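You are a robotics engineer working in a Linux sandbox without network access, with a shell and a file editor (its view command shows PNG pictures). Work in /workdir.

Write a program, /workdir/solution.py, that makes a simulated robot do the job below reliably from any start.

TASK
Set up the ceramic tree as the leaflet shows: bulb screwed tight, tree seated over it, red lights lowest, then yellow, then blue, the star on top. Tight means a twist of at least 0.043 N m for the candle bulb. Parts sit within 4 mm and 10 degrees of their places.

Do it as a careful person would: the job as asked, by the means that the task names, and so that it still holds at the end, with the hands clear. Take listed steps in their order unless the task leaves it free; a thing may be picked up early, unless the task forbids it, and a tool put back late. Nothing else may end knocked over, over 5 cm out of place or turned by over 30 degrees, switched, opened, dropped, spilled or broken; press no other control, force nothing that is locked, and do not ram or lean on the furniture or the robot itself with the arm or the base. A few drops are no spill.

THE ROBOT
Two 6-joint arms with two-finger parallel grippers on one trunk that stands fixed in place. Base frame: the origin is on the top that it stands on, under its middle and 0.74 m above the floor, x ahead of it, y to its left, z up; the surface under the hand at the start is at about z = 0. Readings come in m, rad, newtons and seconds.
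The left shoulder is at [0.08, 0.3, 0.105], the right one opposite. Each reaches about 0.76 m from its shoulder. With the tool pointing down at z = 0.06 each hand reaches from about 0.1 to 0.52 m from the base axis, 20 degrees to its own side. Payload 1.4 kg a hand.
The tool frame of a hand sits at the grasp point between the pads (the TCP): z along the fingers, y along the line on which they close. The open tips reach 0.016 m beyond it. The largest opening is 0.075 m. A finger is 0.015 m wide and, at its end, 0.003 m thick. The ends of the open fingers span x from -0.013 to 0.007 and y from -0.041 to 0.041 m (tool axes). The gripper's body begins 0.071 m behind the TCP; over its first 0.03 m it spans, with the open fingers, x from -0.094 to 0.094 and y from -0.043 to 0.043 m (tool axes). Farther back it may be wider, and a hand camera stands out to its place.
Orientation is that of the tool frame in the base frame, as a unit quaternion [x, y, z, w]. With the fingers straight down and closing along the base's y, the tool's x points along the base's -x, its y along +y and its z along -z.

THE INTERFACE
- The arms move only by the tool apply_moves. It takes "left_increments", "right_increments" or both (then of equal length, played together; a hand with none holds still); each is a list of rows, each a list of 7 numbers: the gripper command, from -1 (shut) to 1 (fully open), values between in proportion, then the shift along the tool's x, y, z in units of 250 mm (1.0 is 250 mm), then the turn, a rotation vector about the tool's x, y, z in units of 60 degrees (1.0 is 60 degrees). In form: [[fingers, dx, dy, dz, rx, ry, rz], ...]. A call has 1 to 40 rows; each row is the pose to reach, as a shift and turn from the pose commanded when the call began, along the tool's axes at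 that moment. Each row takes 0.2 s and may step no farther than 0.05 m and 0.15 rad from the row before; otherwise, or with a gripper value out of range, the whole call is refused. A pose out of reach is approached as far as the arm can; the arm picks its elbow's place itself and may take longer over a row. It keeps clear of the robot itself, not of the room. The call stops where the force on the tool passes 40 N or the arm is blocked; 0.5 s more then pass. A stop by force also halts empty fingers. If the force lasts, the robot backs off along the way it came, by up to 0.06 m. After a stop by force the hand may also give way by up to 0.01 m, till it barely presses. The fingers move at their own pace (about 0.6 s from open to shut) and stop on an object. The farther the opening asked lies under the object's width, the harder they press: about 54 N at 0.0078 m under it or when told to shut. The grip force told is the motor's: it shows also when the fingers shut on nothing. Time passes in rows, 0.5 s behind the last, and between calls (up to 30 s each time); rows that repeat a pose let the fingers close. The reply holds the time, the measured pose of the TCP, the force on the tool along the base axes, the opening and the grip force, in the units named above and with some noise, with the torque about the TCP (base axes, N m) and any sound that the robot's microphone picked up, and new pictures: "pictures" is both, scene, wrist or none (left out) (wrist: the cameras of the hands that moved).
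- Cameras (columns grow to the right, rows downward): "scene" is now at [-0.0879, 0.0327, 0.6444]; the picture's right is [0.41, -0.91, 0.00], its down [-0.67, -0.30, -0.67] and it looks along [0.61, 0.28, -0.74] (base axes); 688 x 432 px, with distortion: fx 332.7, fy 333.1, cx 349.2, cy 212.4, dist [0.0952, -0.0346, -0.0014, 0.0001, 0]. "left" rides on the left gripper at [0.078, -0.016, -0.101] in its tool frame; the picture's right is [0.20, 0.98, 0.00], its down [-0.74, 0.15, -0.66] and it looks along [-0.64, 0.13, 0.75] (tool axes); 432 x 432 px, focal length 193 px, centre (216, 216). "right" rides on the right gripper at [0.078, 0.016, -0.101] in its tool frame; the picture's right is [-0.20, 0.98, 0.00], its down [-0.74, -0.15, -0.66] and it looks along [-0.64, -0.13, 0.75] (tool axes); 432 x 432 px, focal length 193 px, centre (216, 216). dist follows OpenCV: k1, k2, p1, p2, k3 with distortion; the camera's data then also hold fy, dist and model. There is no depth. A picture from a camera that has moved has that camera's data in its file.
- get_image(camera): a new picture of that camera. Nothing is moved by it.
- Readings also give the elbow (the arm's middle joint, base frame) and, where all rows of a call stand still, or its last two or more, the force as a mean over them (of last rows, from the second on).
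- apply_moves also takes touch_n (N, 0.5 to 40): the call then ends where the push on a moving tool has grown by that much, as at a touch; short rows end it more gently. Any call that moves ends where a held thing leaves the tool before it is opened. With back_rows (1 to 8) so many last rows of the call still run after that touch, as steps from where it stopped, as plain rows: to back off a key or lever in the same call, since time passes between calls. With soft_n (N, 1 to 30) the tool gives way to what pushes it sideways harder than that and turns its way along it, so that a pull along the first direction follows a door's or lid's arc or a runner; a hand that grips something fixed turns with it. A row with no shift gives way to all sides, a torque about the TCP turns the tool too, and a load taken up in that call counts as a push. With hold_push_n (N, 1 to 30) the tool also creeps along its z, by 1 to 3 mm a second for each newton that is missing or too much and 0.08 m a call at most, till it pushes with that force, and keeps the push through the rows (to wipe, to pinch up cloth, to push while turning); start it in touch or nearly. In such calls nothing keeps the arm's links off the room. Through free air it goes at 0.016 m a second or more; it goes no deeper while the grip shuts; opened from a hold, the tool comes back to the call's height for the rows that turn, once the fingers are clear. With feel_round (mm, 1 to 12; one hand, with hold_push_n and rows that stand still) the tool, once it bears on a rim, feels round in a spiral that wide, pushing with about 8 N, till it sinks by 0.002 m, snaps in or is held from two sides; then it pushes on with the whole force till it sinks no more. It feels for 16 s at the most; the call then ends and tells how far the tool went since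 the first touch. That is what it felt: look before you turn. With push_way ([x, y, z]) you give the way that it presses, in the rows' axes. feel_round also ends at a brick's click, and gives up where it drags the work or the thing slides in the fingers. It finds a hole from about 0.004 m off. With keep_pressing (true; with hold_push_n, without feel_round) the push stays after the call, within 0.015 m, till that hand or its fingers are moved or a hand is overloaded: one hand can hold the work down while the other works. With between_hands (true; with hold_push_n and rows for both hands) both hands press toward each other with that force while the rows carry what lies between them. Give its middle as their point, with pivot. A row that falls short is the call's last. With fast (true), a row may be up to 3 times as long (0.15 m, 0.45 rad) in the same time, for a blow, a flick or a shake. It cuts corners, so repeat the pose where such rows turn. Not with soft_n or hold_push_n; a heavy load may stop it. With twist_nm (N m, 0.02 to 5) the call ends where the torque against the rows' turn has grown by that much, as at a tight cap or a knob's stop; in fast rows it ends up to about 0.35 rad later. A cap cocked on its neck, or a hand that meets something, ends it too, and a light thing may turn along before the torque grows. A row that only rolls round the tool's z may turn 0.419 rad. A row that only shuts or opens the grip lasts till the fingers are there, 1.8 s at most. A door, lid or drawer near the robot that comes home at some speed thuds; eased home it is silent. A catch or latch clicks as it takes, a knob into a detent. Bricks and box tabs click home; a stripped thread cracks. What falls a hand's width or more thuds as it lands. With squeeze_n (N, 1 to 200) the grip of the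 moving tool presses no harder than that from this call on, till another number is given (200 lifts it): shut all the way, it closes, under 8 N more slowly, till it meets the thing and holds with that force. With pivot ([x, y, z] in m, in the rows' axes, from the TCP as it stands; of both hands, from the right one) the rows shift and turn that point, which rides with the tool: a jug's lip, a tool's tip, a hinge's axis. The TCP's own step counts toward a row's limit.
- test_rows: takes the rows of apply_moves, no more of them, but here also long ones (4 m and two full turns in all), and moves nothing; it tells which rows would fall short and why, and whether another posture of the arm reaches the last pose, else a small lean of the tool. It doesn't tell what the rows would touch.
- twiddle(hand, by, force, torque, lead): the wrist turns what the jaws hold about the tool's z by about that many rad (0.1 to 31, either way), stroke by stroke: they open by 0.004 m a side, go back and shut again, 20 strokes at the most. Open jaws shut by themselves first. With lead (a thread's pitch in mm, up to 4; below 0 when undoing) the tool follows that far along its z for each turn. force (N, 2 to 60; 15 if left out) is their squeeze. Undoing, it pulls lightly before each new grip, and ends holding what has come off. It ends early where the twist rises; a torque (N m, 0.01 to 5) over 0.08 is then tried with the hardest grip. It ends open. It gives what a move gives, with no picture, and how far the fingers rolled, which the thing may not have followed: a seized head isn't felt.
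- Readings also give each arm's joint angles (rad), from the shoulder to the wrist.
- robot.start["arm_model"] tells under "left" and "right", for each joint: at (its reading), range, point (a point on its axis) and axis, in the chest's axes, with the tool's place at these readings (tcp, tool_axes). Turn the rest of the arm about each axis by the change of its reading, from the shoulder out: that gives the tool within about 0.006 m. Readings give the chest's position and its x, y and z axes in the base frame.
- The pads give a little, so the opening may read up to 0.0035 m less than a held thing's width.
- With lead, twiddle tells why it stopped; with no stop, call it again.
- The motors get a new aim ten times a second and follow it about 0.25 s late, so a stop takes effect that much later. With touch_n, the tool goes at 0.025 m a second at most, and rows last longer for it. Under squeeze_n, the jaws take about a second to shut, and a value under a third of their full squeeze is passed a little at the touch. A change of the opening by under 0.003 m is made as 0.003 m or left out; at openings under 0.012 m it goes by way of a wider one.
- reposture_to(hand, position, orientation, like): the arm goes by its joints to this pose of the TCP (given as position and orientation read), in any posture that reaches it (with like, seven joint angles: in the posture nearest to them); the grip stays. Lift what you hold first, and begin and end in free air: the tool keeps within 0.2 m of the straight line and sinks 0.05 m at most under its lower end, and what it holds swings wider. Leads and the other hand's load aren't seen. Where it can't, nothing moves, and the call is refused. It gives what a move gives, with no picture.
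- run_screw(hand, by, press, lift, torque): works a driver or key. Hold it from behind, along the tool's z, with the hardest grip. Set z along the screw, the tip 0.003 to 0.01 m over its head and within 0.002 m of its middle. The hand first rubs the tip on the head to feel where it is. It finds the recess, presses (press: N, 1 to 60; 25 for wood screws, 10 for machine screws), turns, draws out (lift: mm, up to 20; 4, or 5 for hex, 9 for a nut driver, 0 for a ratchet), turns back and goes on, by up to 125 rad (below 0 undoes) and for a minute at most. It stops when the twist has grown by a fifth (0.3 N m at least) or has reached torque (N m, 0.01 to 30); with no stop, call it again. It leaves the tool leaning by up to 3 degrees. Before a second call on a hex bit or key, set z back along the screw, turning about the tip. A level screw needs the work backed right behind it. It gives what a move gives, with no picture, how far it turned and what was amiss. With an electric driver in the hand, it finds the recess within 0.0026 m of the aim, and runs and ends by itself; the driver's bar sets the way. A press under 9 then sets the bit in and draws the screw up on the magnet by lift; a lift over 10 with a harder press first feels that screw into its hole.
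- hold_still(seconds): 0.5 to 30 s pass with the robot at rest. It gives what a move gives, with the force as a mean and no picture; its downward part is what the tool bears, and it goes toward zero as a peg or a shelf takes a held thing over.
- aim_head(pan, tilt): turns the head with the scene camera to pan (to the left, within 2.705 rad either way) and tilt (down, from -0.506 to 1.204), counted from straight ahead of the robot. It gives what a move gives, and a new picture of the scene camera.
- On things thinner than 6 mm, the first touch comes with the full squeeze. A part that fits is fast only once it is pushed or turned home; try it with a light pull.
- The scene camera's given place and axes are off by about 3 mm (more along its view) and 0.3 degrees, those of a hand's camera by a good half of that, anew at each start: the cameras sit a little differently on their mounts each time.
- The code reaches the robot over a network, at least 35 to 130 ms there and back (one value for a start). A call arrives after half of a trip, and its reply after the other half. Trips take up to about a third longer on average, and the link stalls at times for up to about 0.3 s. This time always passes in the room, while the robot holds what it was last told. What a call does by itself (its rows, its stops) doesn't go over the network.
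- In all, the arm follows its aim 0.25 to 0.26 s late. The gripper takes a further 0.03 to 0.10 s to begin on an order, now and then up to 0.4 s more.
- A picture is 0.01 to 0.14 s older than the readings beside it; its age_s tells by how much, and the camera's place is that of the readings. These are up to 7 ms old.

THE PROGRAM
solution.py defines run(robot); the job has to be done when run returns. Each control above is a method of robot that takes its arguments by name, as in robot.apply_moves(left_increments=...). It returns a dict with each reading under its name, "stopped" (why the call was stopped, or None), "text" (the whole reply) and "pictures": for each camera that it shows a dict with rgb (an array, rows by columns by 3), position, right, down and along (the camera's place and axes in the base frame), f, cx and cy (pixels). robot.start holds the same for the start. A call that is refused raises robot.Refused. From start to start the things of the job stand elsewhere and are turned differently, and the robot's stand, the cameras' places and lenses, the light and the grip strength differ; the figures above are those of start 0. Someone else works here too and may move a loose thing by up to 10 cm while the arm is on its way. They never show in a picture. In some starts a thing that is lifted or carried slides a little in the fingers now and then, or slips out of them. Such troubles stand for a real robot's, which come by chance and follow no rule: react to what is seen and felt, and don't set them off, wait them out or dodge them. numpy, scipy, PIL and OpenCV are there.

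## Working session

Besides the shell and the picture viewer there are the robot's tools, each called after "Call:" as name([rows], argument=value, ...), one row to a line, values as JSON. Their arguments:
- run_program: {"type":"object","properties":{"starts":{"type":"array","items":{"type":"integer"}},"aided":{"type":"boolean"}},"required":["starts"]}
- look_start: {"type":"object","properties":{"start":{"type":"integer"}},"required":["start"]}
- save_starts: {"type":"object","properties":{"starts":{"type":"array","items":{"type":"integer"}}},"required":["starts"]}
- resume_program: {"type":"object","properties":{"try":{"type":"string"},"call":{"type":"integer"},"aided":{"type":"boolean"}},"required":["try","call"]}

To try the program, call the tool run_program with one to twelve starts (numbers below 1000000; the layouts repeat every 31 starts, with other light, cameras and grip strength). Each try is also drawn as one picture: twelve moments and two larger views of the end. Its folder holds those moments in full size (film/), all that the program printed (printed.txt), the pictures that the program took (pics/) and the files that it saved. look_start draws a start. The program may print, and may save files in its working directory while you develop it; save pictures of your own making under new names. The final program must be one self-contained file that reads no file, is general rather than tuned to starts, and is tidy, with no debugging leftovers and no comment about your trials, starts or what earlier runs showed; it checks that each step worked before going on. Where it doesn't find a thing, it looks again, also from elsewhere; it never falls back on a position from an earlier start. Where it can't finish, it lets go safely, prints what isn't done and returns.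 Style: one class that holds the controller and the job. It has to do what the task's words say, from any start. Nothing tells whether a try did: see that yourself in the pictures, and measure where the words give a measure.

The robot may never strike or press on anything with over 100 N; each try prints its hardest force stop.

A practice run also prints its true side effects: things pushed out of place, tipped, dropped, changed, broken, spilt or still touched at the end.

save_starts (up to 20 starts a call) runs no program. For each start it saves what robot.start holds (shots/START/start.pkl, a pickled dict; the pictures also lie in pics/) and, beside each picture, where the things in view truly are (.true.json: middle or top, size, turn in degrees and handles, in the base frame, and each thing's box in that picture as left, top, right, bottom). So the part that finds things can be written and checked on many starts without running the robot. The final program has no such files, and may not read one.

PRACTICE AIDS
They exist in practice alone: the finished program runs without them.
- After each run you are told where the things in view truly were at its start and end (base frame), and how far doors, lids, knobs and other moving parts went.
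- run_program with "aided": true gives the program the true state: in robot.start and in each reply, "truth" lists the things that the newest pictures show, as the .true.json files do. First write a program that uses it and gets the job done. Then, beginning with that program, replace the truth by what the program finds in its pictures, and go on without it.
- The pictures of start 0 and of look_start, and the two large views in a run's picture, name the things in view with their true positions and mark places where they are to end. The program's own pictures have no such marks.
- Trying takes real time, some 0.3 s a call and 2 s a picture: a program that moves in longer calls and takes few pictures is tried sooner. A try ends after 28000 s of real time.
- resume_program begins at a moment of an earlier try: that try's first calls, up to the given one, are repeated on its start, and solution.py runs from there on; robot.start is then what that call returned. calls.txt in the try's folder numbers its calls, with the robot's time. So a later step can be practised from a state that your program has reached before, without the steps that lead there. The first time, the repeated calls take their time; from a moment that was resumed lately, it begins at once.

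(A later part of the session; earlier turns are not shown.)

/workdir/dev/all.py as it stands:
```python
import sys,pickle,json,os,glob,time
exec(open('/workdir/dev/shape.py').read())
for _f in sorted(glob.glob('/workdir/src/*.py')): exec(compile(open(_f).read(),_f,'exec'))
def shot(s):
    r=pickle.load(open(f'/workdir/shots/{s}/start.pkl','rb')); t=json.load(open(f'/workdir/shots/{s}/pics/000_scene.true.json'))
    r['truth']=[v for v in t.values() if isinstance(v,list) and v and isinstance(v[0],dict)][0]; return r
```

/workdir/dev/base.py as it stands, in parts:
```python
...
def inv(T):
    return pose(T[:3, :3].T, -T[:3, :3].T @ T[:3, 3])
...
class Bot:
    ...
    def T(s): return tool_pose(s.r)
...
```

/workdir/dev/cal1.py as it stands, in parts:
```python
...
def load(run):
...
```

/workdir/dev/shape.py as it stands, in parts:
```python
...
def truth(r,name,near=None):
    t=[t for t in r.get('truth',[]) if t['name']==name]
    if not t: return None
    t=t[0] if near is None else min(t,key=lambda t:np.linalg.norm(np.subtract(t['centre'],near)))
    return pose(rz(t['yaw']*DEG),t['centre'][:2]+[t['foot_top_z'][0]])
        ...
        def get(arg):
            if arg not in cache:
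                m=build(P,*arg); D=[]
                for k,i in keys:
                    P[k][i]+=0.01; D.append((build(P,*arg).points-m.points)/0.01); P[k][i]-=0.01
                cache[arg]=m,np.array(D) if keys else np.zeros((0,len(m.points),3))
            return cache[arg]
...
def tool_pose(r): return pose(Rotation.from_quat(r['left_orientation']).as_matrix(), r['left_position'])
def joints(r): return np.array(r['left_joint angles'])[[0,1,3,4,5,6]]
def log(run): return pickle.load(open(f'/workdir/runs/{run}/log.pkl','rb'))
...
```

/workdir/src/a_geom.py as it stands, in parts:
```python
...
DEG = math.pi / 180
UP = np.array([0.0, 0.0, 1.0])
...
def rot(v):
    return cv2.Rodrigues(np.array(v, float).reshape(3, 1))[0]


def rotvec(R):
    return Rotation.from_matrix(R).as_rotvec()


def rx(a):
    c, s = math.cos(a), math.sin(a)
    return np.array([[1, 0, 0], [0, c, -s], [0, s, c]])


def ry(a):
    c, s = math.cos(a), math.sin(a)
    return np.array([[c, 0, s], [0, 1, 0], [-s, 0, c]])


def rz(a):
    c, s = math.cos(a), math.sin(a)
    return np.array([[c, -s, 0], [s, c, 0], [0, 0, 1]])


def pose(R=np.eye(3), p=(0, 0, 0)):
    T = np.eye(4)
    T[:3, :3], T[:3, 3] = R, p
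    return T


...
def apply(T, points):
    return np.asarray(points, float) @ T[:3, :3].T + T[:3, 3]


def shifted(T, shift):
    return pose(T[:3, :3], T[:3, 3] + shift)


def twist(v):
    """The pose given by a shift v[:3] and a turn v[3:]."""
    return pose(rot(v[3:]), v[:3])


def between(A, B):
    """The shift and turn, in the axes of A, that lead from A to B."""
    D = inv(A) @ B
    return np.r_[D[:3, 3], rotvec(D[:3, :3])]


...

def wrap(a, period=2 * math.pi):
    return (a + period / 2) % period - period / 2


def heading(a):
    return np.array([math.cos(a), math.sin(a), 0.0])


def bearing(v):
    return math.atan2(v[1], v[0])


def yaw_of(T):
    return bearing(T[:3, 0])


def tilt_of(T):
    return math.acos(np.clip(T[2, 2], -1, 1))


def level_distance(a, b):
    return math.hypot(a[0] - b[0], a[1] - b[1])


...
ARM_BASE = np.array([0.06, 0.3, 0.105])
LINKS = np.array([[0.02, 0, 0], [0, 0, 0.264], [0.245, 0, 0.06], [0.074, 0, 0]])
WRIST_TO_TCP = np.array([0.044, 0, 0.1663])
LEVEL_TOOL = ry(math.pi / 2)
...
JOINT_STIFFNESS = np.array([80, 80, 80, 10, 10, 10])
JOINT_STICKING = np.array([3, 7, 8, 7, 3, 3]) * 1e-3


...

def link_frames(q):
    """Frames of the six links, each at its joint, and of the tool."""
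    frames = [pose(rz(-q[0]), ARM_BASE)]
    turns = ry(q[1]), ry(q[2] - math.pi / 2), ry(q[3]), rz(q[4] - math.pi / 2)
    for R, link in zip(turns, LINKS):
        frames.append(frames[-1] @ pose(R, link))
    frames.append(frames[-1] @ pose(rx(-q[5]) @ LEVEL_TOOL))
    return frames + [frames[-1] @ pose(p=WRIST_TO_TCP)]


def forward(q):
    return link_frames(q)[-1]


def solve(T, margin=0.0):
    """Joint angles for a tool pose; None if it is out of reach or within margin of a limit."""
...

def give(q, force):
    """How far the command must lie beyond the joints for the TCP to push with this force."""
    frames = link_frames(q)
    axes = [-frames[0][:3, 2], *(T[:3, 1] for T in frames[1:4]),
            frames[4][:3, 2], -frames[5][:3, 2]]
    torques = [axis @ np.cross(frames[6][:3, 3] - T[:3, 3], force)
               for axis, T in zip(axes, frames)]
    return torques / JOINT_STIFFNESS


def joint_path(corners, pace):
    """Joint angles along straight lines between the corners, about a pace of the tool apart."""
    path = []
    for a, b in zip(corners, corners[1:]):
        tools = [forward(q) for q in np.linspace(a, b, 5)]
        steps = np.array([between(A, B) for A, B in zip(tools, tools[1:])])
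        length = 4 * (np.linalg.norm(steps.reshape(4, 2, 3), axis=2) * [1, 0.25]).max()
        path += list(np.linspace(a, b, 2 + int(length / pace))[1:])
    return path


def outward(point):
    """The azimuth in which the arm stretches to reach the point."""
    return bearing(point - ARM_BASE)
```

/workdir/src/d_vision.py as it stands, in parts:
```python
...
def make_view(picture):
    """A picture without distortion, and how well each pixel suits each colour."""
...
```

```bash
cd /workdir; cat dev/shape.py dev/lm.py; cat solution.py | tail -60; ls runs/013_start8; cat runs/013_start8/calls.txt | tail -5
```

```text
import sys,pickle,json,os
for f in ('a_geom','b_mesh','d_vision'): exec(open(f'/workdir/src/{f}.py').read())
np.set_printoptions(precision=2,suppress=True,linewidth=170)
def tree_mesh(P):
    ms=[]
    for k in range(4):
        R,z,Rt,ph,amp,w,h,lift=P['tier%d'%k]
        fr=np.array([-0.5,-w/200,0,w/200]); a=((np.arange(16)[:,None]+fr)*22.5+ph).ravel()*DEG
        dip=np.tile(1-np.cos(fr*np.pi),16)
        H=44 if k<3 else P['neck'][1]-z
        ring=lambda r,zz:np.c_[(r*(1-amp/100*dip))[:,None]*np.c_[np.cos(a),np.sin(a)],zz+0*a]
        col=np.full((3,64),GREEN); col[1]=np.tile([GREEN,WHITE,WHITE,GREEN],16)
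        ms.append(loft([ring(R*0.5,z+3),ring(R,z+lift*dip),ring(R-P['in'][k],z+h+lift*dip),ring(Rt,z+H)],col))
    r,z,top=P['neck']
    ms.append(lathe([(r,z-2),(r,top-0.7),(r-0.7,top),(0,top)],GREEN,24))
    r,h,rb,hb=P['cup']; cup=lathe([(0,-hb),(rb,-hb),(r,-h),(r,-0.7),(r-0.7,0),(0,0)],GREEN)
    for k in range(3):
        R,z,ph=P['cup%d'%k]
        for j in range(4): ms.append(placed(cup,pose(p=(heading((ph+90*j)*DEG)*R+UP*z)*MM)))
    return joined(ms)
TREE={'tier0':[68,0,47,0,7,38,6,3],'tier1':[54.5,42,33.5,0,7,38,6,3],'tier2':[41,84,20,0,7,38,6,3],'tier3':[27,126,11,0,7,38,5,3],'in':[2,2,2,2],'neck':[11,156,187],'cup':[7.7,11,3,16],'cup0':[75,24,45],'cup1':[61.5,66,0],'cup2':[48,108,45]}
def finger_mesh(w):
    h=w*500
    rings=[[[xi,h+g,z],[5.8,h+g,z],[5.8,h+t,z],[xi*0.6,h+0.7*t+0.3*g,z]] for z,g,t,xi in [(-49,3.2,23.06,-63.1),(-11.4,0.7,7.45,-29),(15,0,2.66,-6.3)]]
    c=np.mean(rings[-1],0); rings.append(c+(np.array(rings[-1])-c)*0.01)
    return joined([loft(rings,DARK),loft(np.array(rings)[:,::-1]*[1,-1,1],DARK)])
def hand_cover(view,X,w,k=7):
    m=joined([finger_mesh(w),block(-60,8,w*500+3,w*500+26,-80,-45,DARK),block(-60,8,-w*500-26,-w*500-3,-80,-45,DARK),block(-90,14,-38,38,-170,-68,DARK)])
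    d=render(view,placed(m,inv(X)))[0]
    return cv2.erode(d,np.ones((k,k)))
def mount(s):
    r=pickle.load(open(f'/workdir/shots/{s}/start.pkl','rb')); v=make_view(r['pictures']['left']); X=inv(tool_pose(r))@v.told
    return inv(fit(v,finger_mesh(r['left_grip_width']),inv(X),spread(1.5,1.5,1.7,.2,.2,.2),reaches=(8,4,2,2)).pose)
def truth(r,name,near=None):
    t=[t for t in r.get('truth',[]) if t['name']==name]
    if not t: return None
    t=t[0] if near is None else min(t,key=lambda t:np.linalg.norm(np.subtract(t['centre'],near)))
    return pose(rz(t['yaw']*DEG),t['centre'][:2]+[t['foot_top_z'][0]])
def draw(view,mesh,T,cover,sc=3,box=None,reach=2):
    l=outline(view,mesh,T,cover); f,t=find_edges(view,l,reach)
    if box is None:
        lo=np.maximum(l.uv.min(0).astype(int)-10,0); hi=l.uv.max(0).astype(int)+10
    else: lo,hi=np.array(box[:2]),np.array(box[2:])
    im=cv2.resize((255*(view.rgb[lo[1]:hi[1],lo[0]:hi[0],::-1].clip(0,255)/255)**0.8).astype(np.uint8),None,fx=sc,fy=sc,interpolation=cv2.INTER_CUBIC)
    ok=(t>0.3)&(np.linalg.norm(f-l.uv,axis=1)<0.8)
    for p,o in zip(l.uv,ok):
        x,y=((p-lo+0.5)*sc-0.5).astype(int)
        if x>=0 and y>=0: im[y:y+2,x:x+2]=(255,255,0) if o else (255,0,255)
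    return im
def mont(ims,cols,size=None,out='/workdir/my/m.jpg'):
    if size: ims=[cv2.resize(i,None,fx=size/max(i.shape),fy=size/max(i.shape),interpolation=cv2.INTER_AREA) for i in ims]
    h=max(i.shape[0] for i in ims); w=max(i.shape[1] for i in ims); rows=-(-len(ims)//cols)
    g=np.zeros((rows*h,cols*w,3),np.uint8)
    for k,i in enumerate(ims): g[k//cols*h:k//cols*h+i.shape[0],k%cols*w:k%cols*w+i.shape[1]]=i
    cv2.imwrite(out,g,[cv2.IMWRITE_JPEG_QUALITY,92])
def adjust(P,build,obs,reaches,sig=3.0,fixed=(),ret=False):
    """obs: dicts with view,T,T0,doubt,cover,arg; fits shape numbers and poses together"""
    keys=[(k,i) for k in P for i in range(len(P[k])) if k not in fixed and (k,i) not in fixed]
    P={k:[float(x) for x in v] for k,v in P.items()}
    for reach in reaches:
        cache={}
        def get(arg):
            if arg not in cache:
                m=build(P,*arg); D=[]
                for k,i in keys:
                    P[k][i]+=0.01; D.append((build(P,*arg).points-m.points)/0.01); P[k][i]-=0.01
                cache[arg]=m,np.array(D) if keys else np.zeros((0,len(m.points),3))
            return cache[arg]
        H=np.eye(len(keys))/sig**2; g=np.zeros(len(keys)); back=[]; groups={}; sh=[]; allm=[]
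        for o in obs:
            m,D=get(o.get('arg',())); v=o['view']; T=o['T']
            l=outline(v,m,T,o['cover'])
            if len(l.uv)<15: continue
            f,t=find_edges(v,l,reach); miss=((f-l.uv)*l.normal).sum(1)
            w=t/(1+(miss/max(reach/3,0.5))**2)
            A=edge_slopes(v,T,l.points,l.normal); e=m.edges[l.edge]
            B=np.einsum('kni,ni->nk',D[:,e[:,0]]*(1-l.part)[:,None]+D[:,e[:,1]]*l.part[:,None],A[:,:3])
            G=groups.setdefault(o.get('group',id(o)),[[],0,0,0]); G[0].append(o); G[1]=G[1]+A.T@(A*w[:,None]); G[2]=G[2]+A.T@(B*w[:,None]); G[3]=G[3]+A.T@(w*miss)
            H+=B.T@(B*w[:,None]); g+=B.T@(w*miss)
            o['share']=np.mean(np.minimum(2*t,1)*np.exp(-0.5*(miss/0.8)**2)); sh.append(o['share']); allm.append(miss[t>0.3])
        for os_,a,AB,Ag in groups.values():
            o=os_[0]; pr=np.linalg.inv(o['doubt']); AA=np.linalg.inv(a+pr); Ag=Ag+pr@between(o['T'],o['T0'])
            H-=AB.T@AA@AB; g-=AB.T@AA@Ag
            for o in os_: back.append((o,AA,AB,Ag))
        d=np.linalg.solve(H,g) if keys else g
        for (k,i),x in zip(keys,d): P[k][i]+=x
        for o,AA,AB,Ag in back: o['T']=o['T']@twist(AA@(Ag-AB@d))
    print('share %.3f min %.2f med miss %.3f'%(np.mean(sh),np.min(sh),np.median(np.abs(np.concatenate(allm)))))
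    return {k:[round(float(x),2) for x in v] for k,v in P.items()}
def tool_pose(r): return pose(Rotation.from_quat(r['left_orientation']).as_matrix(), r['left_position'])
def joints(r): return np.array(r['left_joint angles'])[[0,1,3,4,5,6]]
def log(run): return pickle.load(open(f'/workdir/runs/{run}/log.pkl','rb'))
XB=np.array([10.0,1.9,-6.2,19.7,-8.9,1.1])/1000; XO=np.array([-3.8,0.2,8.4,33.8,-23.5,-7.4])/1000; XM=np.array([-2.5,1.9,0.5,-1.0,2.9,7.3])/1000
def true8(r,view): q=joints(r); return twist(XB)@forward(q+XO)@twist(XM)@inv(forward(q))@view.told
import sys,cv2,pickle,numpy as np
# lm.py run cols scale crop idx[s] ...   (hand pictures turned upright)
run,cols,sc=sys.argv[1],int(sys.argv[2]),float(sys.argv[3]); x0,y0,x1,y1=map(int,sys.argv[4].split(','))
L=pickle.load(open(run+'/log.pkl','rb')); ims=[]
for a in sys.argv[5:]:
    cam='scene' if a.endswith('s') else 'left'
    im=L[int(a.rstrip('s'))][2]['pictures'][cam]['rgb']
    if im.ndim==1: im=cv2.imdecode(im,1)
    im=im[y0:y1,x0:x1,::-1]
    if cam=='left': im=im[::-1,::-1]
    im=cv2.resize(im,None,fx=sc,fy=sc,interpolation=cv2.INTER_CUBIC if sc>1 else cv2.INTER_AREA)
    im=(255*(im/255)**0.8).astype(np.uint8)
    cv2.putText(im,a,(3,14),0,0.5,(0,255,255),1); ims.append(im)
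h=max(i.shape[0] for i in ims); w=max(i.shape[1] for i in ims); rows=-(-len(ims)//cols)
g=np.zeros((rows*h,cols*w,3),np.uint8)
for k,i in enumerate(ims): g[k//cols*h:k//cols*h+i.shape[0],k%cols*w:k%cols*w+i.shape[1]]=i
cv2.imwrite('my/m.jpg',g,[cv2.IMWRITE_JPEG_QUALITY,92])
XB=np.array([10.0,1.9,-6.2,19.7,-8.9,1.1])/1000; XO=np.array([-3.8,0.2,8.4,33.8,-23.5,-7.4])/1000; XM=np.array([-2.5,1.9,0.5,-1.0,2.9,7.3])/1000
def true_fk(q): return pose(rot(XB[3:]),XB[:3])@fk(q+XO)@pose(rot(XM[3:]),XM[:3])
def true_ik(T):
    q=ik(inv(pose(rot(XB[3:]),XB[:3]))@T@inv(pose(rot(XM[3:]),XM[:3])),-0.05)
    return q-XO
def aim(p,az,pitch): return pose(rz(np.radians(az))@ry(np.radians(pitch))@R0,p)
class Bot3(Bot2):
    def to(s,T,**k): return s.cq(true_ik(T),**k)
    def lin(s,T,step=0.01,**k):
        A=true_fk(s.qc); v=rotvec(A[:3,:3].T@T[:3,:3]); d=T[:3,3]-A[:3,3]
        n=min(38,max(1,int(np.ceil(max(np.linalg.norm(d)/step,np.linalg.norm(v)/0.06)))))
        qs=[true_ik(pose(A[:3,:3]@rot(v*i/n),A[:3,3]+d*i/n)) for i in range(1,n+1)]
        s.call('apply_moves',left_increments=s.rows([fk(q) for q in qs+qs[-1:]*2],fk(s.qc)),**k); s.qc=qs[-1]; s.r['qc']=s.qc
        if s.r['stopped']: print('STOP',s.r['stopped']); s.qc=joints(s.r)
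    def grip(s,w,**k):
        s.g=w/0.0375-1; s.cq(s.qc,n=1,hold=3,**k)
    def say(s,tag,name=None,near=None):
        T=true_fk(joints(s.r)); t=[t for t in s.r.get('truth',[]) if t['name']==name]
        t=min(t,key=lambda t:np.linalg.norm(t['centre']-T[:3,3])) if t else None
        print(len(s.log),tag,T[:3,3].round(4),s.r['left_contact_force'],s.r['left_torque'],s.r['left_grip_width'],s.r['left_finger_force'],t and (t['centre'],t['yaw'],t['tilt']),[l for l in s.r['text'].split('\n') if not l.startswith(('left','right','chest','head','time'))])
def tr(b,name): return [t for t in b.r['truth'] if t['name']==name][0]
def near(b,name):
    T=true_fk(joints(b.r)); return min([t for t in b.r['truth'] if t['name']==name],key=lambda t:np.linalg.norm(t['centre']-T[:3,3]))
def run(robot):
    np.set_printoptions(precision=4,suppress=True,linewidth=150)
    b=Bot3(robot); b.g=0.0; res=[]
    b.absolute(ik(aim([0.38,0.19,0.2],-20,50)))
    F=np.array([0.519,0.159,0.028]); name='peg light'
    for p,(R,z,ph),az,offs in (([0.379,0.057],(0.075,0.025,-169-45),-30,[(0,0),(2,0),(0,2),(-3,0),(0,-3),(4,0),(0,4),(0,0)]),([0.339,0.056],(0.06,0.069,-169+90),20,[(0,0),(2,0),(0,-3),(0,0)]),([0.339,0.096],(0.045,0.113,-169+45),0,[(0,0),(-2,0),(0,3),(0,0)])):
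        p=np.array(p+[0.035]); b.g=-0.3
        b.to(aim(p+[0,0,0.12],-40,55)); b.lin(aim(p,-40,55),pictures='wrist'); b.grip(0,squeeze_n=20,pictures='wrist')
        b.lin(aim(p+[0,0,0.03],-40,55),step=0.003,pictures='wrist'); b.lin(aim(p+[0,0,0.15],-40,55),pictures='wrist')
        c=F+rz(np.radians(ph))[:,0]*R+[0,0,z]; p=c+[0,0,0.034]
        b.to(aim(p+[-0.03,0,0.02]+(c-F)*[.3,.3,0],az,55),pictures='wrist')
        for o in offs:
            g=c+[o[0]/1000,o[1]/1000,0.017+0.005]
            for i in range(4):
                b.lin(aim(p,az,55),pictures='wrist'); e=g-near(b,name)['centre']; p+=e*0.7
            h=near(b,name)
            b.lin(aim(p-[0,0,0.021],az,55),step=0.002,pictures='wrist'); t=near(b,name)
            res.append((len(b.log),((h['centre']-c)*1000).round(1),h['tilt'],((t['centre']-c)*1000).round(1),t['tilt'],b.r['left_contact_force']))
            if o is not offs[-1] or len(res) in(1,9,13): b.lin(aim(p,az,55),step=0.003)
        b.cq(joints(b.r)); b.grip(0.02,pictures='wrist'); b.lin(aim(p,az,55)@pose(p=[0,0,-0.02]),step=0.004,pictures='wrist'); t=near(b,name); res.append(('free',((t['centre']-c)*1000).round(1),t['tilt'],t['foot_top_z']))
        b.lin(aim(p,az,55)@pose(p=[0,0,-0.1]),pictures='wrist')
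    name='glazed tree'; F=np.array([0.519,0.159,0]); a0,a1=25,-65
    for lift,deep,pi,n in ((0,0,25,2),(0,0,25,5),(0.012,-0.003,25,3),(0.012,0,25,3)):
        p=F+[0,0,0.204]; b.g=0.2
        A=lambda az,dz=0:aim(p+[0,0,dz],az,pi)@pose(p=[0,0,deep])
        b.lin(A(a0,0.06)@pose(p=[0,0,-0.04]));b.lin(A(a0,0.05))
        b.lin(A(a0)); b.grip(0,squeeze_n=200,pictures='wrist'); t0=tr(b,name)
        if lift: b.lin(A(a0,lift))
        for part in np.linspace(a0,a1,n*36+1)[1:].reshape(n,-1):
            qs=[true_ik(A(az,lift)) for az in part]
            b.call('apply_moves',left_increments=b.rows([fk(q) for q in qs],fk(b.qc))); b.qc=qs[-1]
        if lift: b.lin(A(a1))
        b.cq(joints(b.r)); b.grip(0.045,pictures='both'); t2=tr(b,name)
        res.append((lift,deep,pi,n,a1-a0,(t2['yaw']-t0['yaw']+180)%360-180,t2['centre']))
        b.lin(A(a1,0.05)); F=np.array(t2['centre'])*[1,1,0]; a0,a1=a1,a0
    for r in res: print(*r)
    b.save()
calls.txt
film
film.png
log.pkl
pics
printed.txt
solution.py
302 738.3 s apply_moves
303 739.7 s apply_moves
304 740.4 s apply_moves
305 742.0 s apply_moves
306 744.1 s apply_moves
```

View /workdir/start0/pics/000_scene.png

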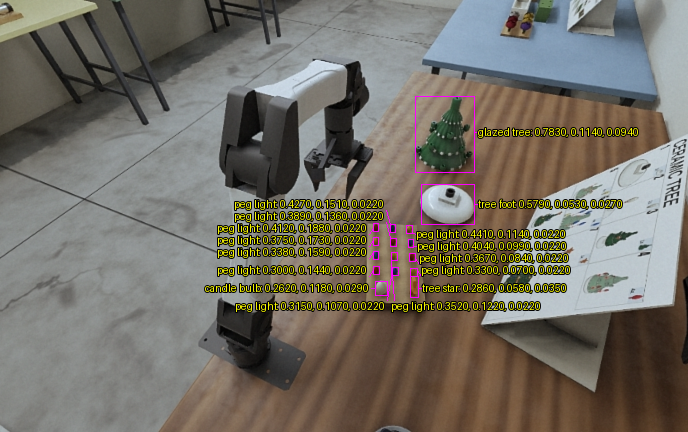

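```bash
cd /workdir; df -h . | tail -1; ls -la runs/*/log.pkl; cat > /tmp/t1.py <<'E'
exec(open('/workdir/dev/all.py').read())
L=log('008_start8')
r=L[40][2]; print({k:v for k,v in r.items() if k not in('pictures','truth','text')}); print(r['text']); print({k:v for k,v in r['pictures']['left'].items() if k!='rgb'})
print(r['truth'][:2])
d=np.array([forward(joints(r))[:3,3]-r['left_position'] for _,_,r in L if 'left_position' in r]); print(d.mean(0)*1000,d.std(0)*1000)
X=[inv(forward(joints(r)))@make_view(r['pictures']['left']).told for _,_,r in L if 'left' in r.get('pictures',{})]
d=np.array([between(X[0],x) for x in X]); print(d.mean(0)*1000,d.std(0)*1000)
X=[inv(pose(forward(joints(r))[:3,:3],r['left_position']))@make_view(r['pictures']['left']).told for _,_,r in L if 'left' in r.get('pictures',{})]
d=np.array([between(X[0],x) for x in X]); print(d.mean(0)*1000,d.std(0)*1000)
for s in (0,8,13,19,22): 
    r=shot(s); print(s,[t for t in r['truth'] if 'leaf' in t['name']], r['left_position'])
print(set(t['name'] for s in range(31) if s!=26 for t in shot(s)['truth']))
E
python3 /tmp/t1.py; grep -E "turn -65|down" runs/008_start8/printed.txt | cut -c1-200
```

```text
/dev/vda        252G  1.9G   80G   3% /
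-rw-r--r-- 1 agent agent 17491003 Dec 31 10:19 runs/004_start8/log.pkl
-rw-r--r-- 1 agent agent  2310106 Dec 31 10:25 runs/005_start8/log.pkl
-rw-r--r-- 1 agent agent 27815505 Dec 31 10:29 runs/006_start11/log.pkl
-rw-r--r-- 1 agent agent 27805499 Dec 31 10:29 runs/006_start8/log.pkl
-rw-r--r-- 1 agent agent 22489849 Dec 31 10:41 runs/007_start8/log.pkl
-rw-r--r-- 1 agent agent 44132594 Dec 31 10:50 runs/008_start8/log.pkl
-rw-r--r-- 1 agent agent 29232901 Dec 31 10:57 runs/009_start8/log.pkl
-rw-r--r-- 1 agent agent 37224191 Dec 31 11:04 runs/010_start8/log.pkl
-rw-r--r-- 1 agent agent 68624899 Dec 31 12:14 runs/013_start8/log.pkl
{'stopped': None, 'time': 104.4, 'left_position': [0.5162, 0.1497, 0.0847], 'left_orientation': [-0.303, 0.908, 0.067, 0.282], 'left_contact_force': [-2.7, 1.9, 0.4], 'left_mean force': [-4.05, 2.87, -1.61], 'left_torque': [-0.02, 0.0, 0.0], 'left_grip_width': 0.0343, 'left_finger_force': 0.0, 'left_joint angles': [0.408, 0.581, 0.0, 1.267, 0.93, 2.042, 0.963], 'left_elbow': [0.211, 0.234, 0.3261], 'right_position': [0.3804, -0.4072, 0.1207], 'right_orientation': [-0.001, 1.0, 0.003, -0.01], 'right_contact_force': [-0.3, -0.5, -0.2], 'right_mean force': [0.27, -0.01, 0.25], 'right_torque': [-0.02, 0.0, -0.04], 'right_grip_width': 0.0749, 'right_finger_force': 0.0, 'right_joint angles': [-0.286, 0.443, 0.0, 1.302, 1.417, 1.569, -0.288], 'right_elbow': [0.1878, -0.338, 0.3439], "left joints allow a turn about the tool's z of": [3.142, -1.047], 'chest position': [-0.0001, -0.0001, 0.1051], 'chest axes': [[1.0, 0.0, 0.0], [0.0, 1.0, 0.0], [0.0, 0.0, 1.0]], 'head pan, tilt': [0.099, 0.798], 'qc': array([0.41, 0.59, 1.26, 0.94, 2.04, 0.96])}
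time: 104.4
left_position: [0.5162, 0.1497, 0.0847]
left_orientation: [-0.303, 0.908, 0.067, 0.282]
left_contact_force: [-2.7, 1.9, 0.4]
left_mean force: [-4.05, 2.87, -1.61]
left_torque: [-0.02, 0.0, 0.0]
left_grip_width: 0.0343
left_finger_force: 0.0
left_joint angles: [0.408, 0.581, 0.0, 1.267, 0.93, 2.042, 0.963]
left_elbow: [0.211, 0.234, 0.3261]
right_position: [0.3804, -0.4072, 0.1207]
right_orientation: [-0.001, 1.0, 0.003, -0.01]
right_contact_force: [-0.3, -0.5, -0.2]
right_mean force: [0.27, -0.01, 0.25]
right_torque: [-0.02, 0.0, -0.04]
right_grip_width: 0.0749
right_finger_force: 0.0
right_joint angles: [-0.286, 0.443, 0.0, 1.302, 1.417, 1.569, -0.288]
right_elbow: [0.1878, -0.338, 0.3439]
left joints allow a turn about the tool's z of: [3.142, -1.047]
chest position: [-0.0001, -0.0001, 0.1051]
chest axes: [[1.0, 0.0, 0.0], [0.0, 1.0, 0.0], [0.0, 0.0, 1.0]]
head pan, tilt: [0.099, 0.798]
20 down [0.5164 0.1546 0.0808] [2.3, -1.8, 3.0] [0.02, 0.17, -0.04] 0.0206 13.4 ([0.521, 0.158, 0.073], -100.0, 0) []
23 turn -65 [0.521  0.1624 0.0799] [0.7, -0.6, 1.5] [-0.02, -0.04, 0.02] 0.0206 13.1 ([0.521, 0.158, 0.072], 161.0, 0) []
30 turn -65 [0.5194 0.162  0.0789] [-7.3, 0.5, -0.1] [-0.02, 0.02, 0.06] 0.021 11.9 ([0.521, 0.158, 0.072], 64.0, 0) []
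37 turn -65 [0.52   0.1628 0.0785] [-1.7, 0.4, 0.1] [-0.05, -0.06, 0.0] 0.0213 10.3 ([0.521, 0.158, 0.071], -36.0, 0) []
44 turn -65 [0.5202 0.1612 0.0787] [-2.3, 0.2, -0.7] [-0.02, 0.06, 0.05] 0.021 8.1 ([0.521, 0.158, 0.07], -138.0, 0) []
51 turn -65 [0.5192 0.1624 0.08  ] [-2.2, 0.9, -0.1] [-0.07, 0.03, 0.03] 0.021 10.4 ([0.521, 0.158, 0.07], 123.0, 0) []
58 turn -65 [0.5189 0.163  0.0785] [-0.1, 0.0, 0.6] [0.05, 0.06, 0.05] 0.0213 11.8 ([0.52, 0.159, 0.069], 22.0, 0) []
65 turn -65 [0.5192 0.1638 0.0796] [-2.2, -0.1, 0.6] [0.02, -0.06, 0.03] 0.021 9.0 ([0.52, 0.159, 0.068], -79.0, 0) []
72 turn -65 [0.5194 0.1604 0.0795] [4.9, -1.2, 2.6] [0.0, 0.07, -0.01] 0.021 8.7 ([0.52, 0.159, 0.068], -177.0, 0) []
79 turn -65 [0.5198 0.1638 0.0806] [-2.9, -0.3, -0.2] [0.0, -0.01, 0.09] 0.0213 12.1 ([0.52, 0.159, 0.067], 84.0, 0) []
86 turn -65 [0.5212 0.1601 0.0794] [-1.3, -0.5, 0.4] [-0.06, 0.0, 0.17] 0.021 10.3 ([0.52, 0.159, 0.067], 80.0, 0) []
93 turn -65 [0.5209 0.1594 0.0801] [-1.3, -0.4, -0.5] [-0.04, -0.05, 0.14] 0.021 11.3 ([0.52, 0.159, 0.067], 80.0, 0) []
100 turn -65 [0.5197 0.1607 0.0806] [-1.5, 0.0, 0.4] [-0.14, -0.04, 0.16] 0.021 10.0 ([0.519, 0.159, 0.067], 79.0, 0) []Traceback (most recent call last):
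  File "/tmp/t1.py", line 3, in <module>
    r=L[40][2]; print({k:v for k,v in r.items() if k not in('pictures','truth','text')}); print(r['text']); print({k:v for k,v in r['pictures']['left'].items() if k!='rgb'})
                                                                                                                                  ~~~~~~~~~~~~~^^^^^^^^
KeyError: 'left'
```

```bash
cd /workdir; sed -i 's/^r=L\[40\].*$/r=L[44][2]; print({k:v for k,v in r["pictures"]["left"].items() if k!="rgb"})/' /tmp/t1.py; python3 /tmp/t1.py; python3 - <<'E'
import pickle
L=pickle.load(open('/workdir/runs/008_start8/log.pkl','rb'))
for i in range(20,102):
    r=L[i][2]
    if r['left_finger_force']>3: print(i,r['left_torque'][2],end='; ')
print(set(k for _,_,r in L for k in r if not k.startswith('right')))
E
```

```text
{'position': array([0.45, 0.26, 0.12]), 'right': array([ 0.81,  0.59, -0.07]), 'down': array([ 0.21, -0.17,  0.96]), 'along': array([ 0.55, -0.79, -0.26]), 'f': 193.0, 'cx': 216.0, 'cy': 216.0, 'age_s': 0.024}
[{'name': 'tree foot', 'centre': [0.521, 0.158, 0.027], 'size': [0.136, 0.136, 0.054], 'yaw': -168.0, 'tilt': 0, 'foot_top_z': [0.0, 0.054]}, {'name': 'glazed tree', 'centre': [0.762, 0.0, 0.094], 'size': [0.139, 0.139, 0.187], 'yaw': -173.0, 'tilt': 0, 'foot_top_z': [0.0, 0.187]}]
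[-0.01  0.04 -0.07] [0.23 0.29 0.34]
[ 0.32 -0.57  0.28  0.23 -1.51 -0.78] [0.57 0.29 0.31 0.83 0.79 0.74]
[ 0.23 -0.38  0.04  0.23 -1.51 -0.78] [0.55 0.19 0.25 0.83 0.79 0.74]
0 [] [0.3981, 0.2972, 0.1197]
8 [] [0.3985, 0.2967, 0.1137]
13 [] [0.3966, 0.2973, 0.1135]
19 [] [0.3058, 0.2972, 0.1268]
22 [] [0.3975, 0.2968, 0.1236]
{'tree star', 'tree foot', 'peg light', 'glazed tree', 'candle bulb'}
20 -0.04; 21 0.02; 22 0.06; 23 0.02; 24 0.01; 27 0.01; 28 0.02; 29 0.04; 30 0.06; 31 0.01; 34 -0.02; 35 0.01; 36 0.04; 37 0.0; 38 0.02; 41 0.01; 42 0.04; 43 0.02; 44 0.05; 45 0.04; 48 -0.01; 49 0.02; 50 0.01; 51 0.03; 52 0.05; 55 -0.07; 56 0.05; 57 0.05; 58 0.05; 59 0.03; 62 -0.05; 63 0.07; 64 0.02; 65 0.03; 66 0.02; 69 -0.03; 70 0.04; 71 0.06; 72 -0.01; 73 0.03; 76 0.02; 77 0.02; 78 0.05; 79 0.09; 80 0.09; 83 0.0; 84 0.11; 85 0.12; 86 0.17; 87 0.11; 90 -0.02; 91 0.18; 92 0.21; 93 0.14; 94 0.07; 97 0.02; 98 0.17; 99 0.18; 100 0.16; 101 0.12; {'stopped', 'chest axes', 'truth', 'text', 'left_contact_force', 'left_mean force', 'arm_model', "left joints allow a turn about the tool's z of", 'left_joint angles', 'left_orientation', 'time', 'pictures', 'left_position', 'left_grip_width', 'head pan, tilt', 'left_finger_force', 'left_elbow', 'qc', 'chest position', 'left_torque'}
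```

```bash
cd /workdir; cat > /tmp/t1.py <<'E'
exec(open('/workdir/dev/all.py').read())
np.set_printoptions(precision=5)
for run in ('008_start8','006_start11'):
    L=[r for _,_,r in log(run) if 'left' in r.get('pictures',{})]
    print({k:v for k,v in L[5]["pictures"]["left"].items() if k!="rgb"})
    V=[make_view(r['pictures']['left']).told for r in L]
    p=np.array([apply(inv(v),r['left_position']) for v,r in zip(V,L)]); print(p.mean(0)*1000,p.std(0)*1000)
    X=[inv(forward(joints(r)))@v for v,r in zip(V,L)]
    d=np.array([between(np.eye(4),x) for x in X]); print(d.mean(0),d.std(0)*1000)
    X=[inv(tool_pose(r))@v for v,r in zip(V,L)]
    d=np.array([between(np.eye(4),x) for x in X]); print(d.mean(0),d.std(0)*1000)
    M=twist(d.mean(0))
    d=np.array([solve(v@inv(M),-1)-joints(r) for v,r in zip(V,L)]); print(d.mean(0)*1000,d.std(0)*1000)
    d=np.array([solve(v@inv(M),-1)-solve(pose(forward(joints(r))[:3,:3],r['left_position']),-1) for v,r in zip(V,L)]); print(d.mean(0)*1000,d.std(0)*1000)
E
python3 /tmp/t1.py
```

```text
{'position': array([0.15  , 0.1575, 0.1589]), 'right': array([ 0.5604,  0.8184, -0.1269]), 'down': array([ 0.2801, -0.0431,  0.9589]), 'along': array([ 0.7794, -0.5729, -0.2534]), 'f': 193.0, 'cx': 216.0, 'cy': 216.0, 'age_s': 0.016}
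[ -0.08613  -6.5318  127.6097 ] [0.53531 0.16043 0.25378]
[ 0.0772  -0.01574 -0.10061 -0.5986  -0.48872  1.30473] [0.31467 0.54747 0.32256 0.92327 0.86439 0.74834]
[ 0.07725 -0.01573 -0.10056 -0.59845 -0.48893  1.30463] [0.30152 0.55187 0.20618 0.95148 0.84832 0.69979]
[-0.42397  1.64556 -2.95811  1.6398  -0.14536 -0.30376] [0.96478 1.61666 2.47401 1.24151 0.76123 0.84634]
[-0.45207  1.59233 -2.59986  1.34488 -0.15972 -0.32861] [0.88852 1.78644 3.11109 2.13448 0.96887 1.07207]
{'position': array([0.2295, 0.0742, 0.2151]), 'right': array([-0.7835,  0.5803, -0.2224]), 'down': array([0.2827, 0.6515, 0.7041]), 'along': array([ 0.5533,  0.4888, -0.6745]), 'f': 193.0, 'cx': 216.0, 'cy': 216.0, 'age_s': 0.128}
[  0.22366  -6.42913 127.65802] [0.51679 0.4096  0.27366]
[ 0.07732 -0.0161  -0.10049 -0.59881 -0.48882  1.30414] [0.3929  0.62105 0.36561 1.09399 1.226   1.03552]
[ 0.07733 -0.0161  -0.1005  -0.59882 -0.48908  1.30411] [0.37392 0.55178 0.27522 1.12072 1.3256  0.82847]
[-0.59057  2.42018 -3.50473  1.46066 -0.91605 -0.6323 ] [1.13773 1.48936 2.50847 1.92614 0.75503 1.49127]
[-0.40544  2.3367  -3.62439  1.68081 -0.81582 -0.49411] [1.11672 1.86468 3.04389 2.3221  0.86595 1.7783 ]
```

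```bash
cd /workdir; cat > /tmp/t1.py <<'E'
exec(open('/workdir/dev/all.py').read())
L=[r for _,_,r in log('007_start8') if 'left' in r.get('pictures',{})]
X0=None
for r in L[:24]:
    X=inv(pose(forward(joints(r))[:3,:3],r['left_position']))@make_view(r['pictures']['left']).told
    if X0 is None: X0=X; print(X[:3,3]*1000)
    print(r['left_grip_width'],joints(r),(X[:3,3]-X0[:3,3])*1000,rotvec(X[:3,:3]@X0[:3,:3].T)*1000)
E
python3 /tmp/t1.py
```

```text
[  76.94  -15.92 -100.84]
0.0749 [0.01 0.45 1.32 1.39 1.57 0.01] [0. 0. 0.] [0. 0. 0.]
0.0297 [0.53 0.14 1.9  0.44 1.58 0.03] [0.09 0.46 0.61] [ 2.79 -0.44 -0.2 ]
0.0297 [0.53 0.2  2.06 0.2  1.58 0.03] [0.43 0.54 0.33] [1.69 0.17 0.34]
0.0115 [0.53 0.2  2.07 0.18 1.58 0.03] [0.28 0.29 0.35] [2.27 0.02 0.2 ]
0.0115 [0.53 0.18 2.03 0.27 1.58 0.02] [0.02 0.65 0.26] [2.26 1.28 0.68]
0.0115 [0.53 0.12 1.85 0.51 1.57 0.02] [-0.3   0.57  0.09] [1.15 2.41 0.83]
0.0115 [0.53 0.18 2.03 0.26 1.58 0.03] [0.43 0.52 0.26] [ 1.51 -0.96  0.95]
0.0115 [0.53 0.2  2.05 0.21 1.58 0.02] [-0.02  0.24  0.38] [ 2.69  0.59 -0.74]
0.0304 [0.53 0.2  2.06 0.19 1.57 0.03] [0.22 0.44 0.19] [2.19 0.17 0.93]
0.0403 [ 0.88 -0.35  2.32  0.51  1.63  0.1 ] [0.32 0.32 0.29] [ 0.59 -0.07 -0.79]
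0.0403 [ 0.88 -0.28  2.5   0.24  1.63  0.1 ] [0.43 0.8  0.25] [3.2  1.06 0.75]
0.0206 [ 0.88 -0.28  2.5   0.24  1.63  0.1 ] [0.46 0.47 0.31] [ 1.73  0.48 -1.39]
0.0206 [ 0.88 -0.31  2.45  0.34  1.63  0.1 ] [0.37 0.74 0.35] [1.39 1.16 0.11]
0.0206 [ 0.87 -0.36  2.24  0.6   1.63  0.1 ] [0.63 0.5  0.01] [ 2.33 -1.69 -0.07]
0.0206 [ 0.88 -0.31  2.47  0.32  1.63  0.1 ] [ 0.31  0.32 -0.2 ] [2.27 0.62 0.06]
0.0206 [ 0.88 -0.28  2.5   0.25  1.63  0.1 ] [0.47 0.39 0.33] [ 1.88 -0.44  1.58]
0.0395 [ 0.89 -0.28  2.5   0.25  1.63  0.1 ] [0.44 0.51 0.24] [3.16 0.13 0.79]
0.0248 [1.19 0.02 1.92 0.84 2.21 1.1 ] [0.24 0.14 0.87] [ 1.69 -0.21  1.04]
0.0248 [1.2  0.09 2.09 0.6  2.22 1.11] [ 0.14 -0.15  0.71] [0.49 0.95 0.08]
0.0073 [1.2  0.09 2.09 0.6  2.22 1.11] [-0.07  0.32  0.29] [1.91 0.4  1.98]
0.0073 [1.2  0.06 2.05 0.67 2.22 1.11] [ 0.05 -0.01  0.33] [ 2.91  0.04 -0.97]
0.0073 [1.2  0.02 1.85 0.92 2.22 1.11] [ 0.27 -0.04  0.65] [ 3.08 -0.7   0.19]
0.0073 [1.2  0.06 2.06 0.66 2.22 1.11] [0.05 0.29 0.47] [2.42 0.96 0.9 ]
0.0073 [1.2  0.08 2.1  0.6  2.22 1.11] [-0.09  0.35  0.78] [2.37 0.39 0.65]
```

```bash
cd /workdir; python3 - <<'E'
import re
s=open('src/a_geom.py').read()
a=s.index('def link_frames'); b=s.index('def forward')
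s=s[:a]+'''def link_steps(q):
    """The six links, each at its joint, and the tool, each in the frame of the one before."""
    turns = ry(q[1]), ry(q[2] - math.pi / 2), ry(q[3]), rz(q[4] - math.pi / 2)
    return [pose(rz(-q[0]), ARM_BASE), *map(pose, turns, LINKS), pose(rx(-q[5]) @ LEVEL_TOOL),
            pose(p=WRIST_TO_TCP)]


def link_frames(q):
    return list(itertools.accumulate(link_steps(q), np.matmul))


'''+s[b:]
a=s.index('\n\n\n\ndef give'); b=s.index('def joint_path')
s=s[:a]+'''

def jacobian(q):
    """How the TCP moves with each joint."""
    frames = np.array(link_frames(q))
    axes = [-frames[0, :3, 2], *frames[1:4, :3, 1], frames[4, :3, 2], -frames[5, :3, 2]]
    return np.cross(axes, frames[6, :3, 3] - frames[:6, :3, 3]).T


'''+s[b:]
s=s.replace('''def outward(point):''','''def withdrawn(T, distance):
    """A tool pose drawn up and a little back."""
    return shifted(T, distance * (0.9 * UP - 0.4 * heading(bearing(T[:3, 2]))))


def reach_of(point):
    return level_distance(point, ARM_BASE)


def outward(point):''')
s=s.replace('''JOINT_STICKING = np.array([3, 7, 8, 7, 3, 3]) * 1e-3
''','''JOINT_STICKING = np.array([3, 7, 8, 7, 3, 3]) * 0.8e-3
ROW_UNITS = np.repeat([0.25, 60 * DEG], 3)
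FULL_OPENING = 0.075
''')
s=s.replace('''def wrap(a, period''','''def upright(T):
    """The pose turned by the least angle that sets its z straight up."""
    axis = np.cross(T[:3, 2], UP)
    return pose(rot(axis * tilt_of(T) / max(np.linalg.norm(axis), 1e-9)) @ T[:3, :3], T[:3, 3])


def wrap(a, period''')
open('src/a_geom.py','w').write(s)
E
cat > /tmp/t1.py <<'E'
exec(open('/workdir/dev/all.py').read())
for s in range(31):
    if s==26: continue
    r=shot(s); P=np.array([t['centre'] for t in r['truth'] if t['name']=='peg light']); st=truth(r,'tree star'); b=truth(r,'candle bulb'); f=truth(r,'tree foot'); t=truth(r,'glazed tree')
    y=bearing(st[:3,3]-b[:3,3])-math.pi/2
    c=st[:3,3]-rz(y)@[0.08,0.035,0]
    print(s,len(P),c[:2]*100,round(y/DEG),round(wrap(yaw_of(st)-y)/DEG), f is not None and (f[:2,3]*100,round(yaw_of(f)/DEG)), t is not None and (t[:2,3]*100,round(yaw_of(t)/DEG)), r['head pan, tilt'], r['right_position'][:2])
E
python3 /tmp/t1.py | sed 's/array//g'
```

```text
0 12 [34.73 12.02] -158 -1 (([57.9,  5.3]), 175) (([78.3, 11.4]), 148) [0.426, 0.831] [0.2929, -0.3773]
1 12 [33.82 -4.18] -194 0 (([55.8,  1.9]), 175) (([75.5,  4.7]), 169) [-0.016, 0.833] [0.3795, -0.4089]
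2 12 [33.73  2.52] -158 0 (([56.7, -0.2]), 178) (([79.1,  7.7]), 162) [0.035, 0.894] [0.306, -0.3001]
3 12 [36.04  7.82] -169 1 (([56.9,  5.1]), -172) (([77.8, 10.1]), 172) [0.401, 1.051] [0.3034, -0.2976]
4 12 [33.34  6.79] -162 -1 (([58.4,  4.7]), 170) (([76.9,  4.3]), -169) [0.126, 0.935] [0.3999, -0.2968]
5 12 [33.2  -2.99] -176 0 (([57. ,  7.9]), -167) (([76.8,  3.4]), 156) [0.096, 0.878] [0.3792, -0.4084]
6 12 [33.41  1.13] -219 0 (([58. ,  1.6]), -165) (([76. ,  5.8]), 173) [-0.332, 0.89] [0.3781, -0.4065]
7 12 [35.  12.6] -180 0 (([56.5, -1.1]), -167) (([75.3, -2.4]), -158) [-0.293, 0.901] [0.3882, -0.2202]
8 12 [33.4  5.6] -180 0 (([56.3, -1.1]), -172) (([76.2,  0. ]), -173) [-0.058, 0.897] [0.3804, -0.4072]
9 12 [33.13  5.26] -164 0 (([57.6,  6.8]), 177) (([77.7, -0.9]), -171) [0.452, 0.894] [0.305, -0.2974]
10 12 [32.67  7.48] -176 0 (([58.4,  1.1]), -172) (([76.1, -0.2]), 176) [-0.316, 0.979] [0.3882, -0.2203]
11 12 [32.29  7.75] -185 1 (([57.2,  6.2]), 175) (([75.7,  7.7]), -156) [-0.257, 0.815] [0.3795, -0.4078]
12 12 [34.93  1.64] -219 0 (([57.6,  1.6]), -170) (([77.8, -0.5]), -160) [-0.232, 0.761] [0.3794, -0.4084]
13 12 [31.34  3.01] -160 0 (([57. ,  2.9]), -167) (([77.6, -2.3]), -178) [0.093, 1.019] [0.3799, -0.4079]
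14 12 [35.43  1.12] -186 0 (([57.2,  6.2]), -168) (([75.7, -3.3]), 173) [0.415, 0.737] [0.3886, -0.2201]
15 12 [33.34  2.79] -162 0 (([57. , -0.7]), -164) (([76.6,  8.1]), 179) [0.222, 0.826] [0.3785, -0.4071]
16 12 [32.14 -3.56] -191 -1 (([56.7,  4.7]), -168) (([75. ,  8.6]), 174) [-0.037, 0.92] [0.3053, -0.2973]
17 12 [32.82  0.15] -207 0 (([56.8, -1.4]), -172) (([76.6,  3. ]), -163) [0.265, 0.953] [0.3883, -0.2207]
18 12 [34.37 15.56] -167 0 (([57.4,  4.2]), 179) (([75.4, 12.2]), 176) [0.079, 0.833] [0.3866, -0.221]
19 12 [30.82  7.11] -118 -7 (([59.2,  2.9]), -178) (([76.4,  2.4]), 177) [-0.286, 0.892] [0.3977, -0.2968]
20 12 [34.25 10.92] -179 0 (([56.9, -0.7]), 170) (([75.3,  9.8]), -179) [0.133, 0.867] [0.3981, -0.2978]
21 12 [34.45 10.48] -161 -1 (([57.7,  3. ]), 172) (([77. , -3.7]), -173) [0.363, 0.904] [0.3795, -0.408]
22 12 [31.96  3.03] -196 0 (([57.4,  5.1]), -155) (([77.9, -5.6]), -178) [0.417, 1.028] [0.3774, -0.4079]
23 12 [35.63  5.52] -186 0 (([58.7,  6. ]), -179) (([76.5,  5.4]), 175) [0.464, 1.068] [0.3059, -0.2977]
24 12 [33.25  2.82] -179 0 (([57.2,  0.4]), 160) (([76.8, -0.1]), -161) [-0.089, 0.763] [0.3795, -0.4074]
25 12 [34.13 -2.35] -205 0 (([58.3,  2.8]), -174) (([75. , -5.1]), 175) [-0.188, 0.792] [0.307, -0.2974]
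27 12 [33.5  0.5] -180 0 (([57.8,  0.5]), 159) (([76.4,  7.7]), 167) [0.251, 0.915] [0.3795, -0.4071]
28 12 [33.15 -2.  ] -159 0 (([57.1,  0.7]), -179) (([76.2,  9.1]), -152) [-0.148, 0.949] [0.387, -0.2207]
29 12 [31.56  5.69] -171 -1 (([59.3,  7.1]), 178) (([75.6,  9.6]), -178) [0.199, 0.876] [0.377, -0.4066]
30 12 [34.6 -4.3] -180 0 (([55.3,  0.1]), -177) (([73.9, -2. ]), -144) [-0.218, 0.815] [0.3779, -0.4083]
```

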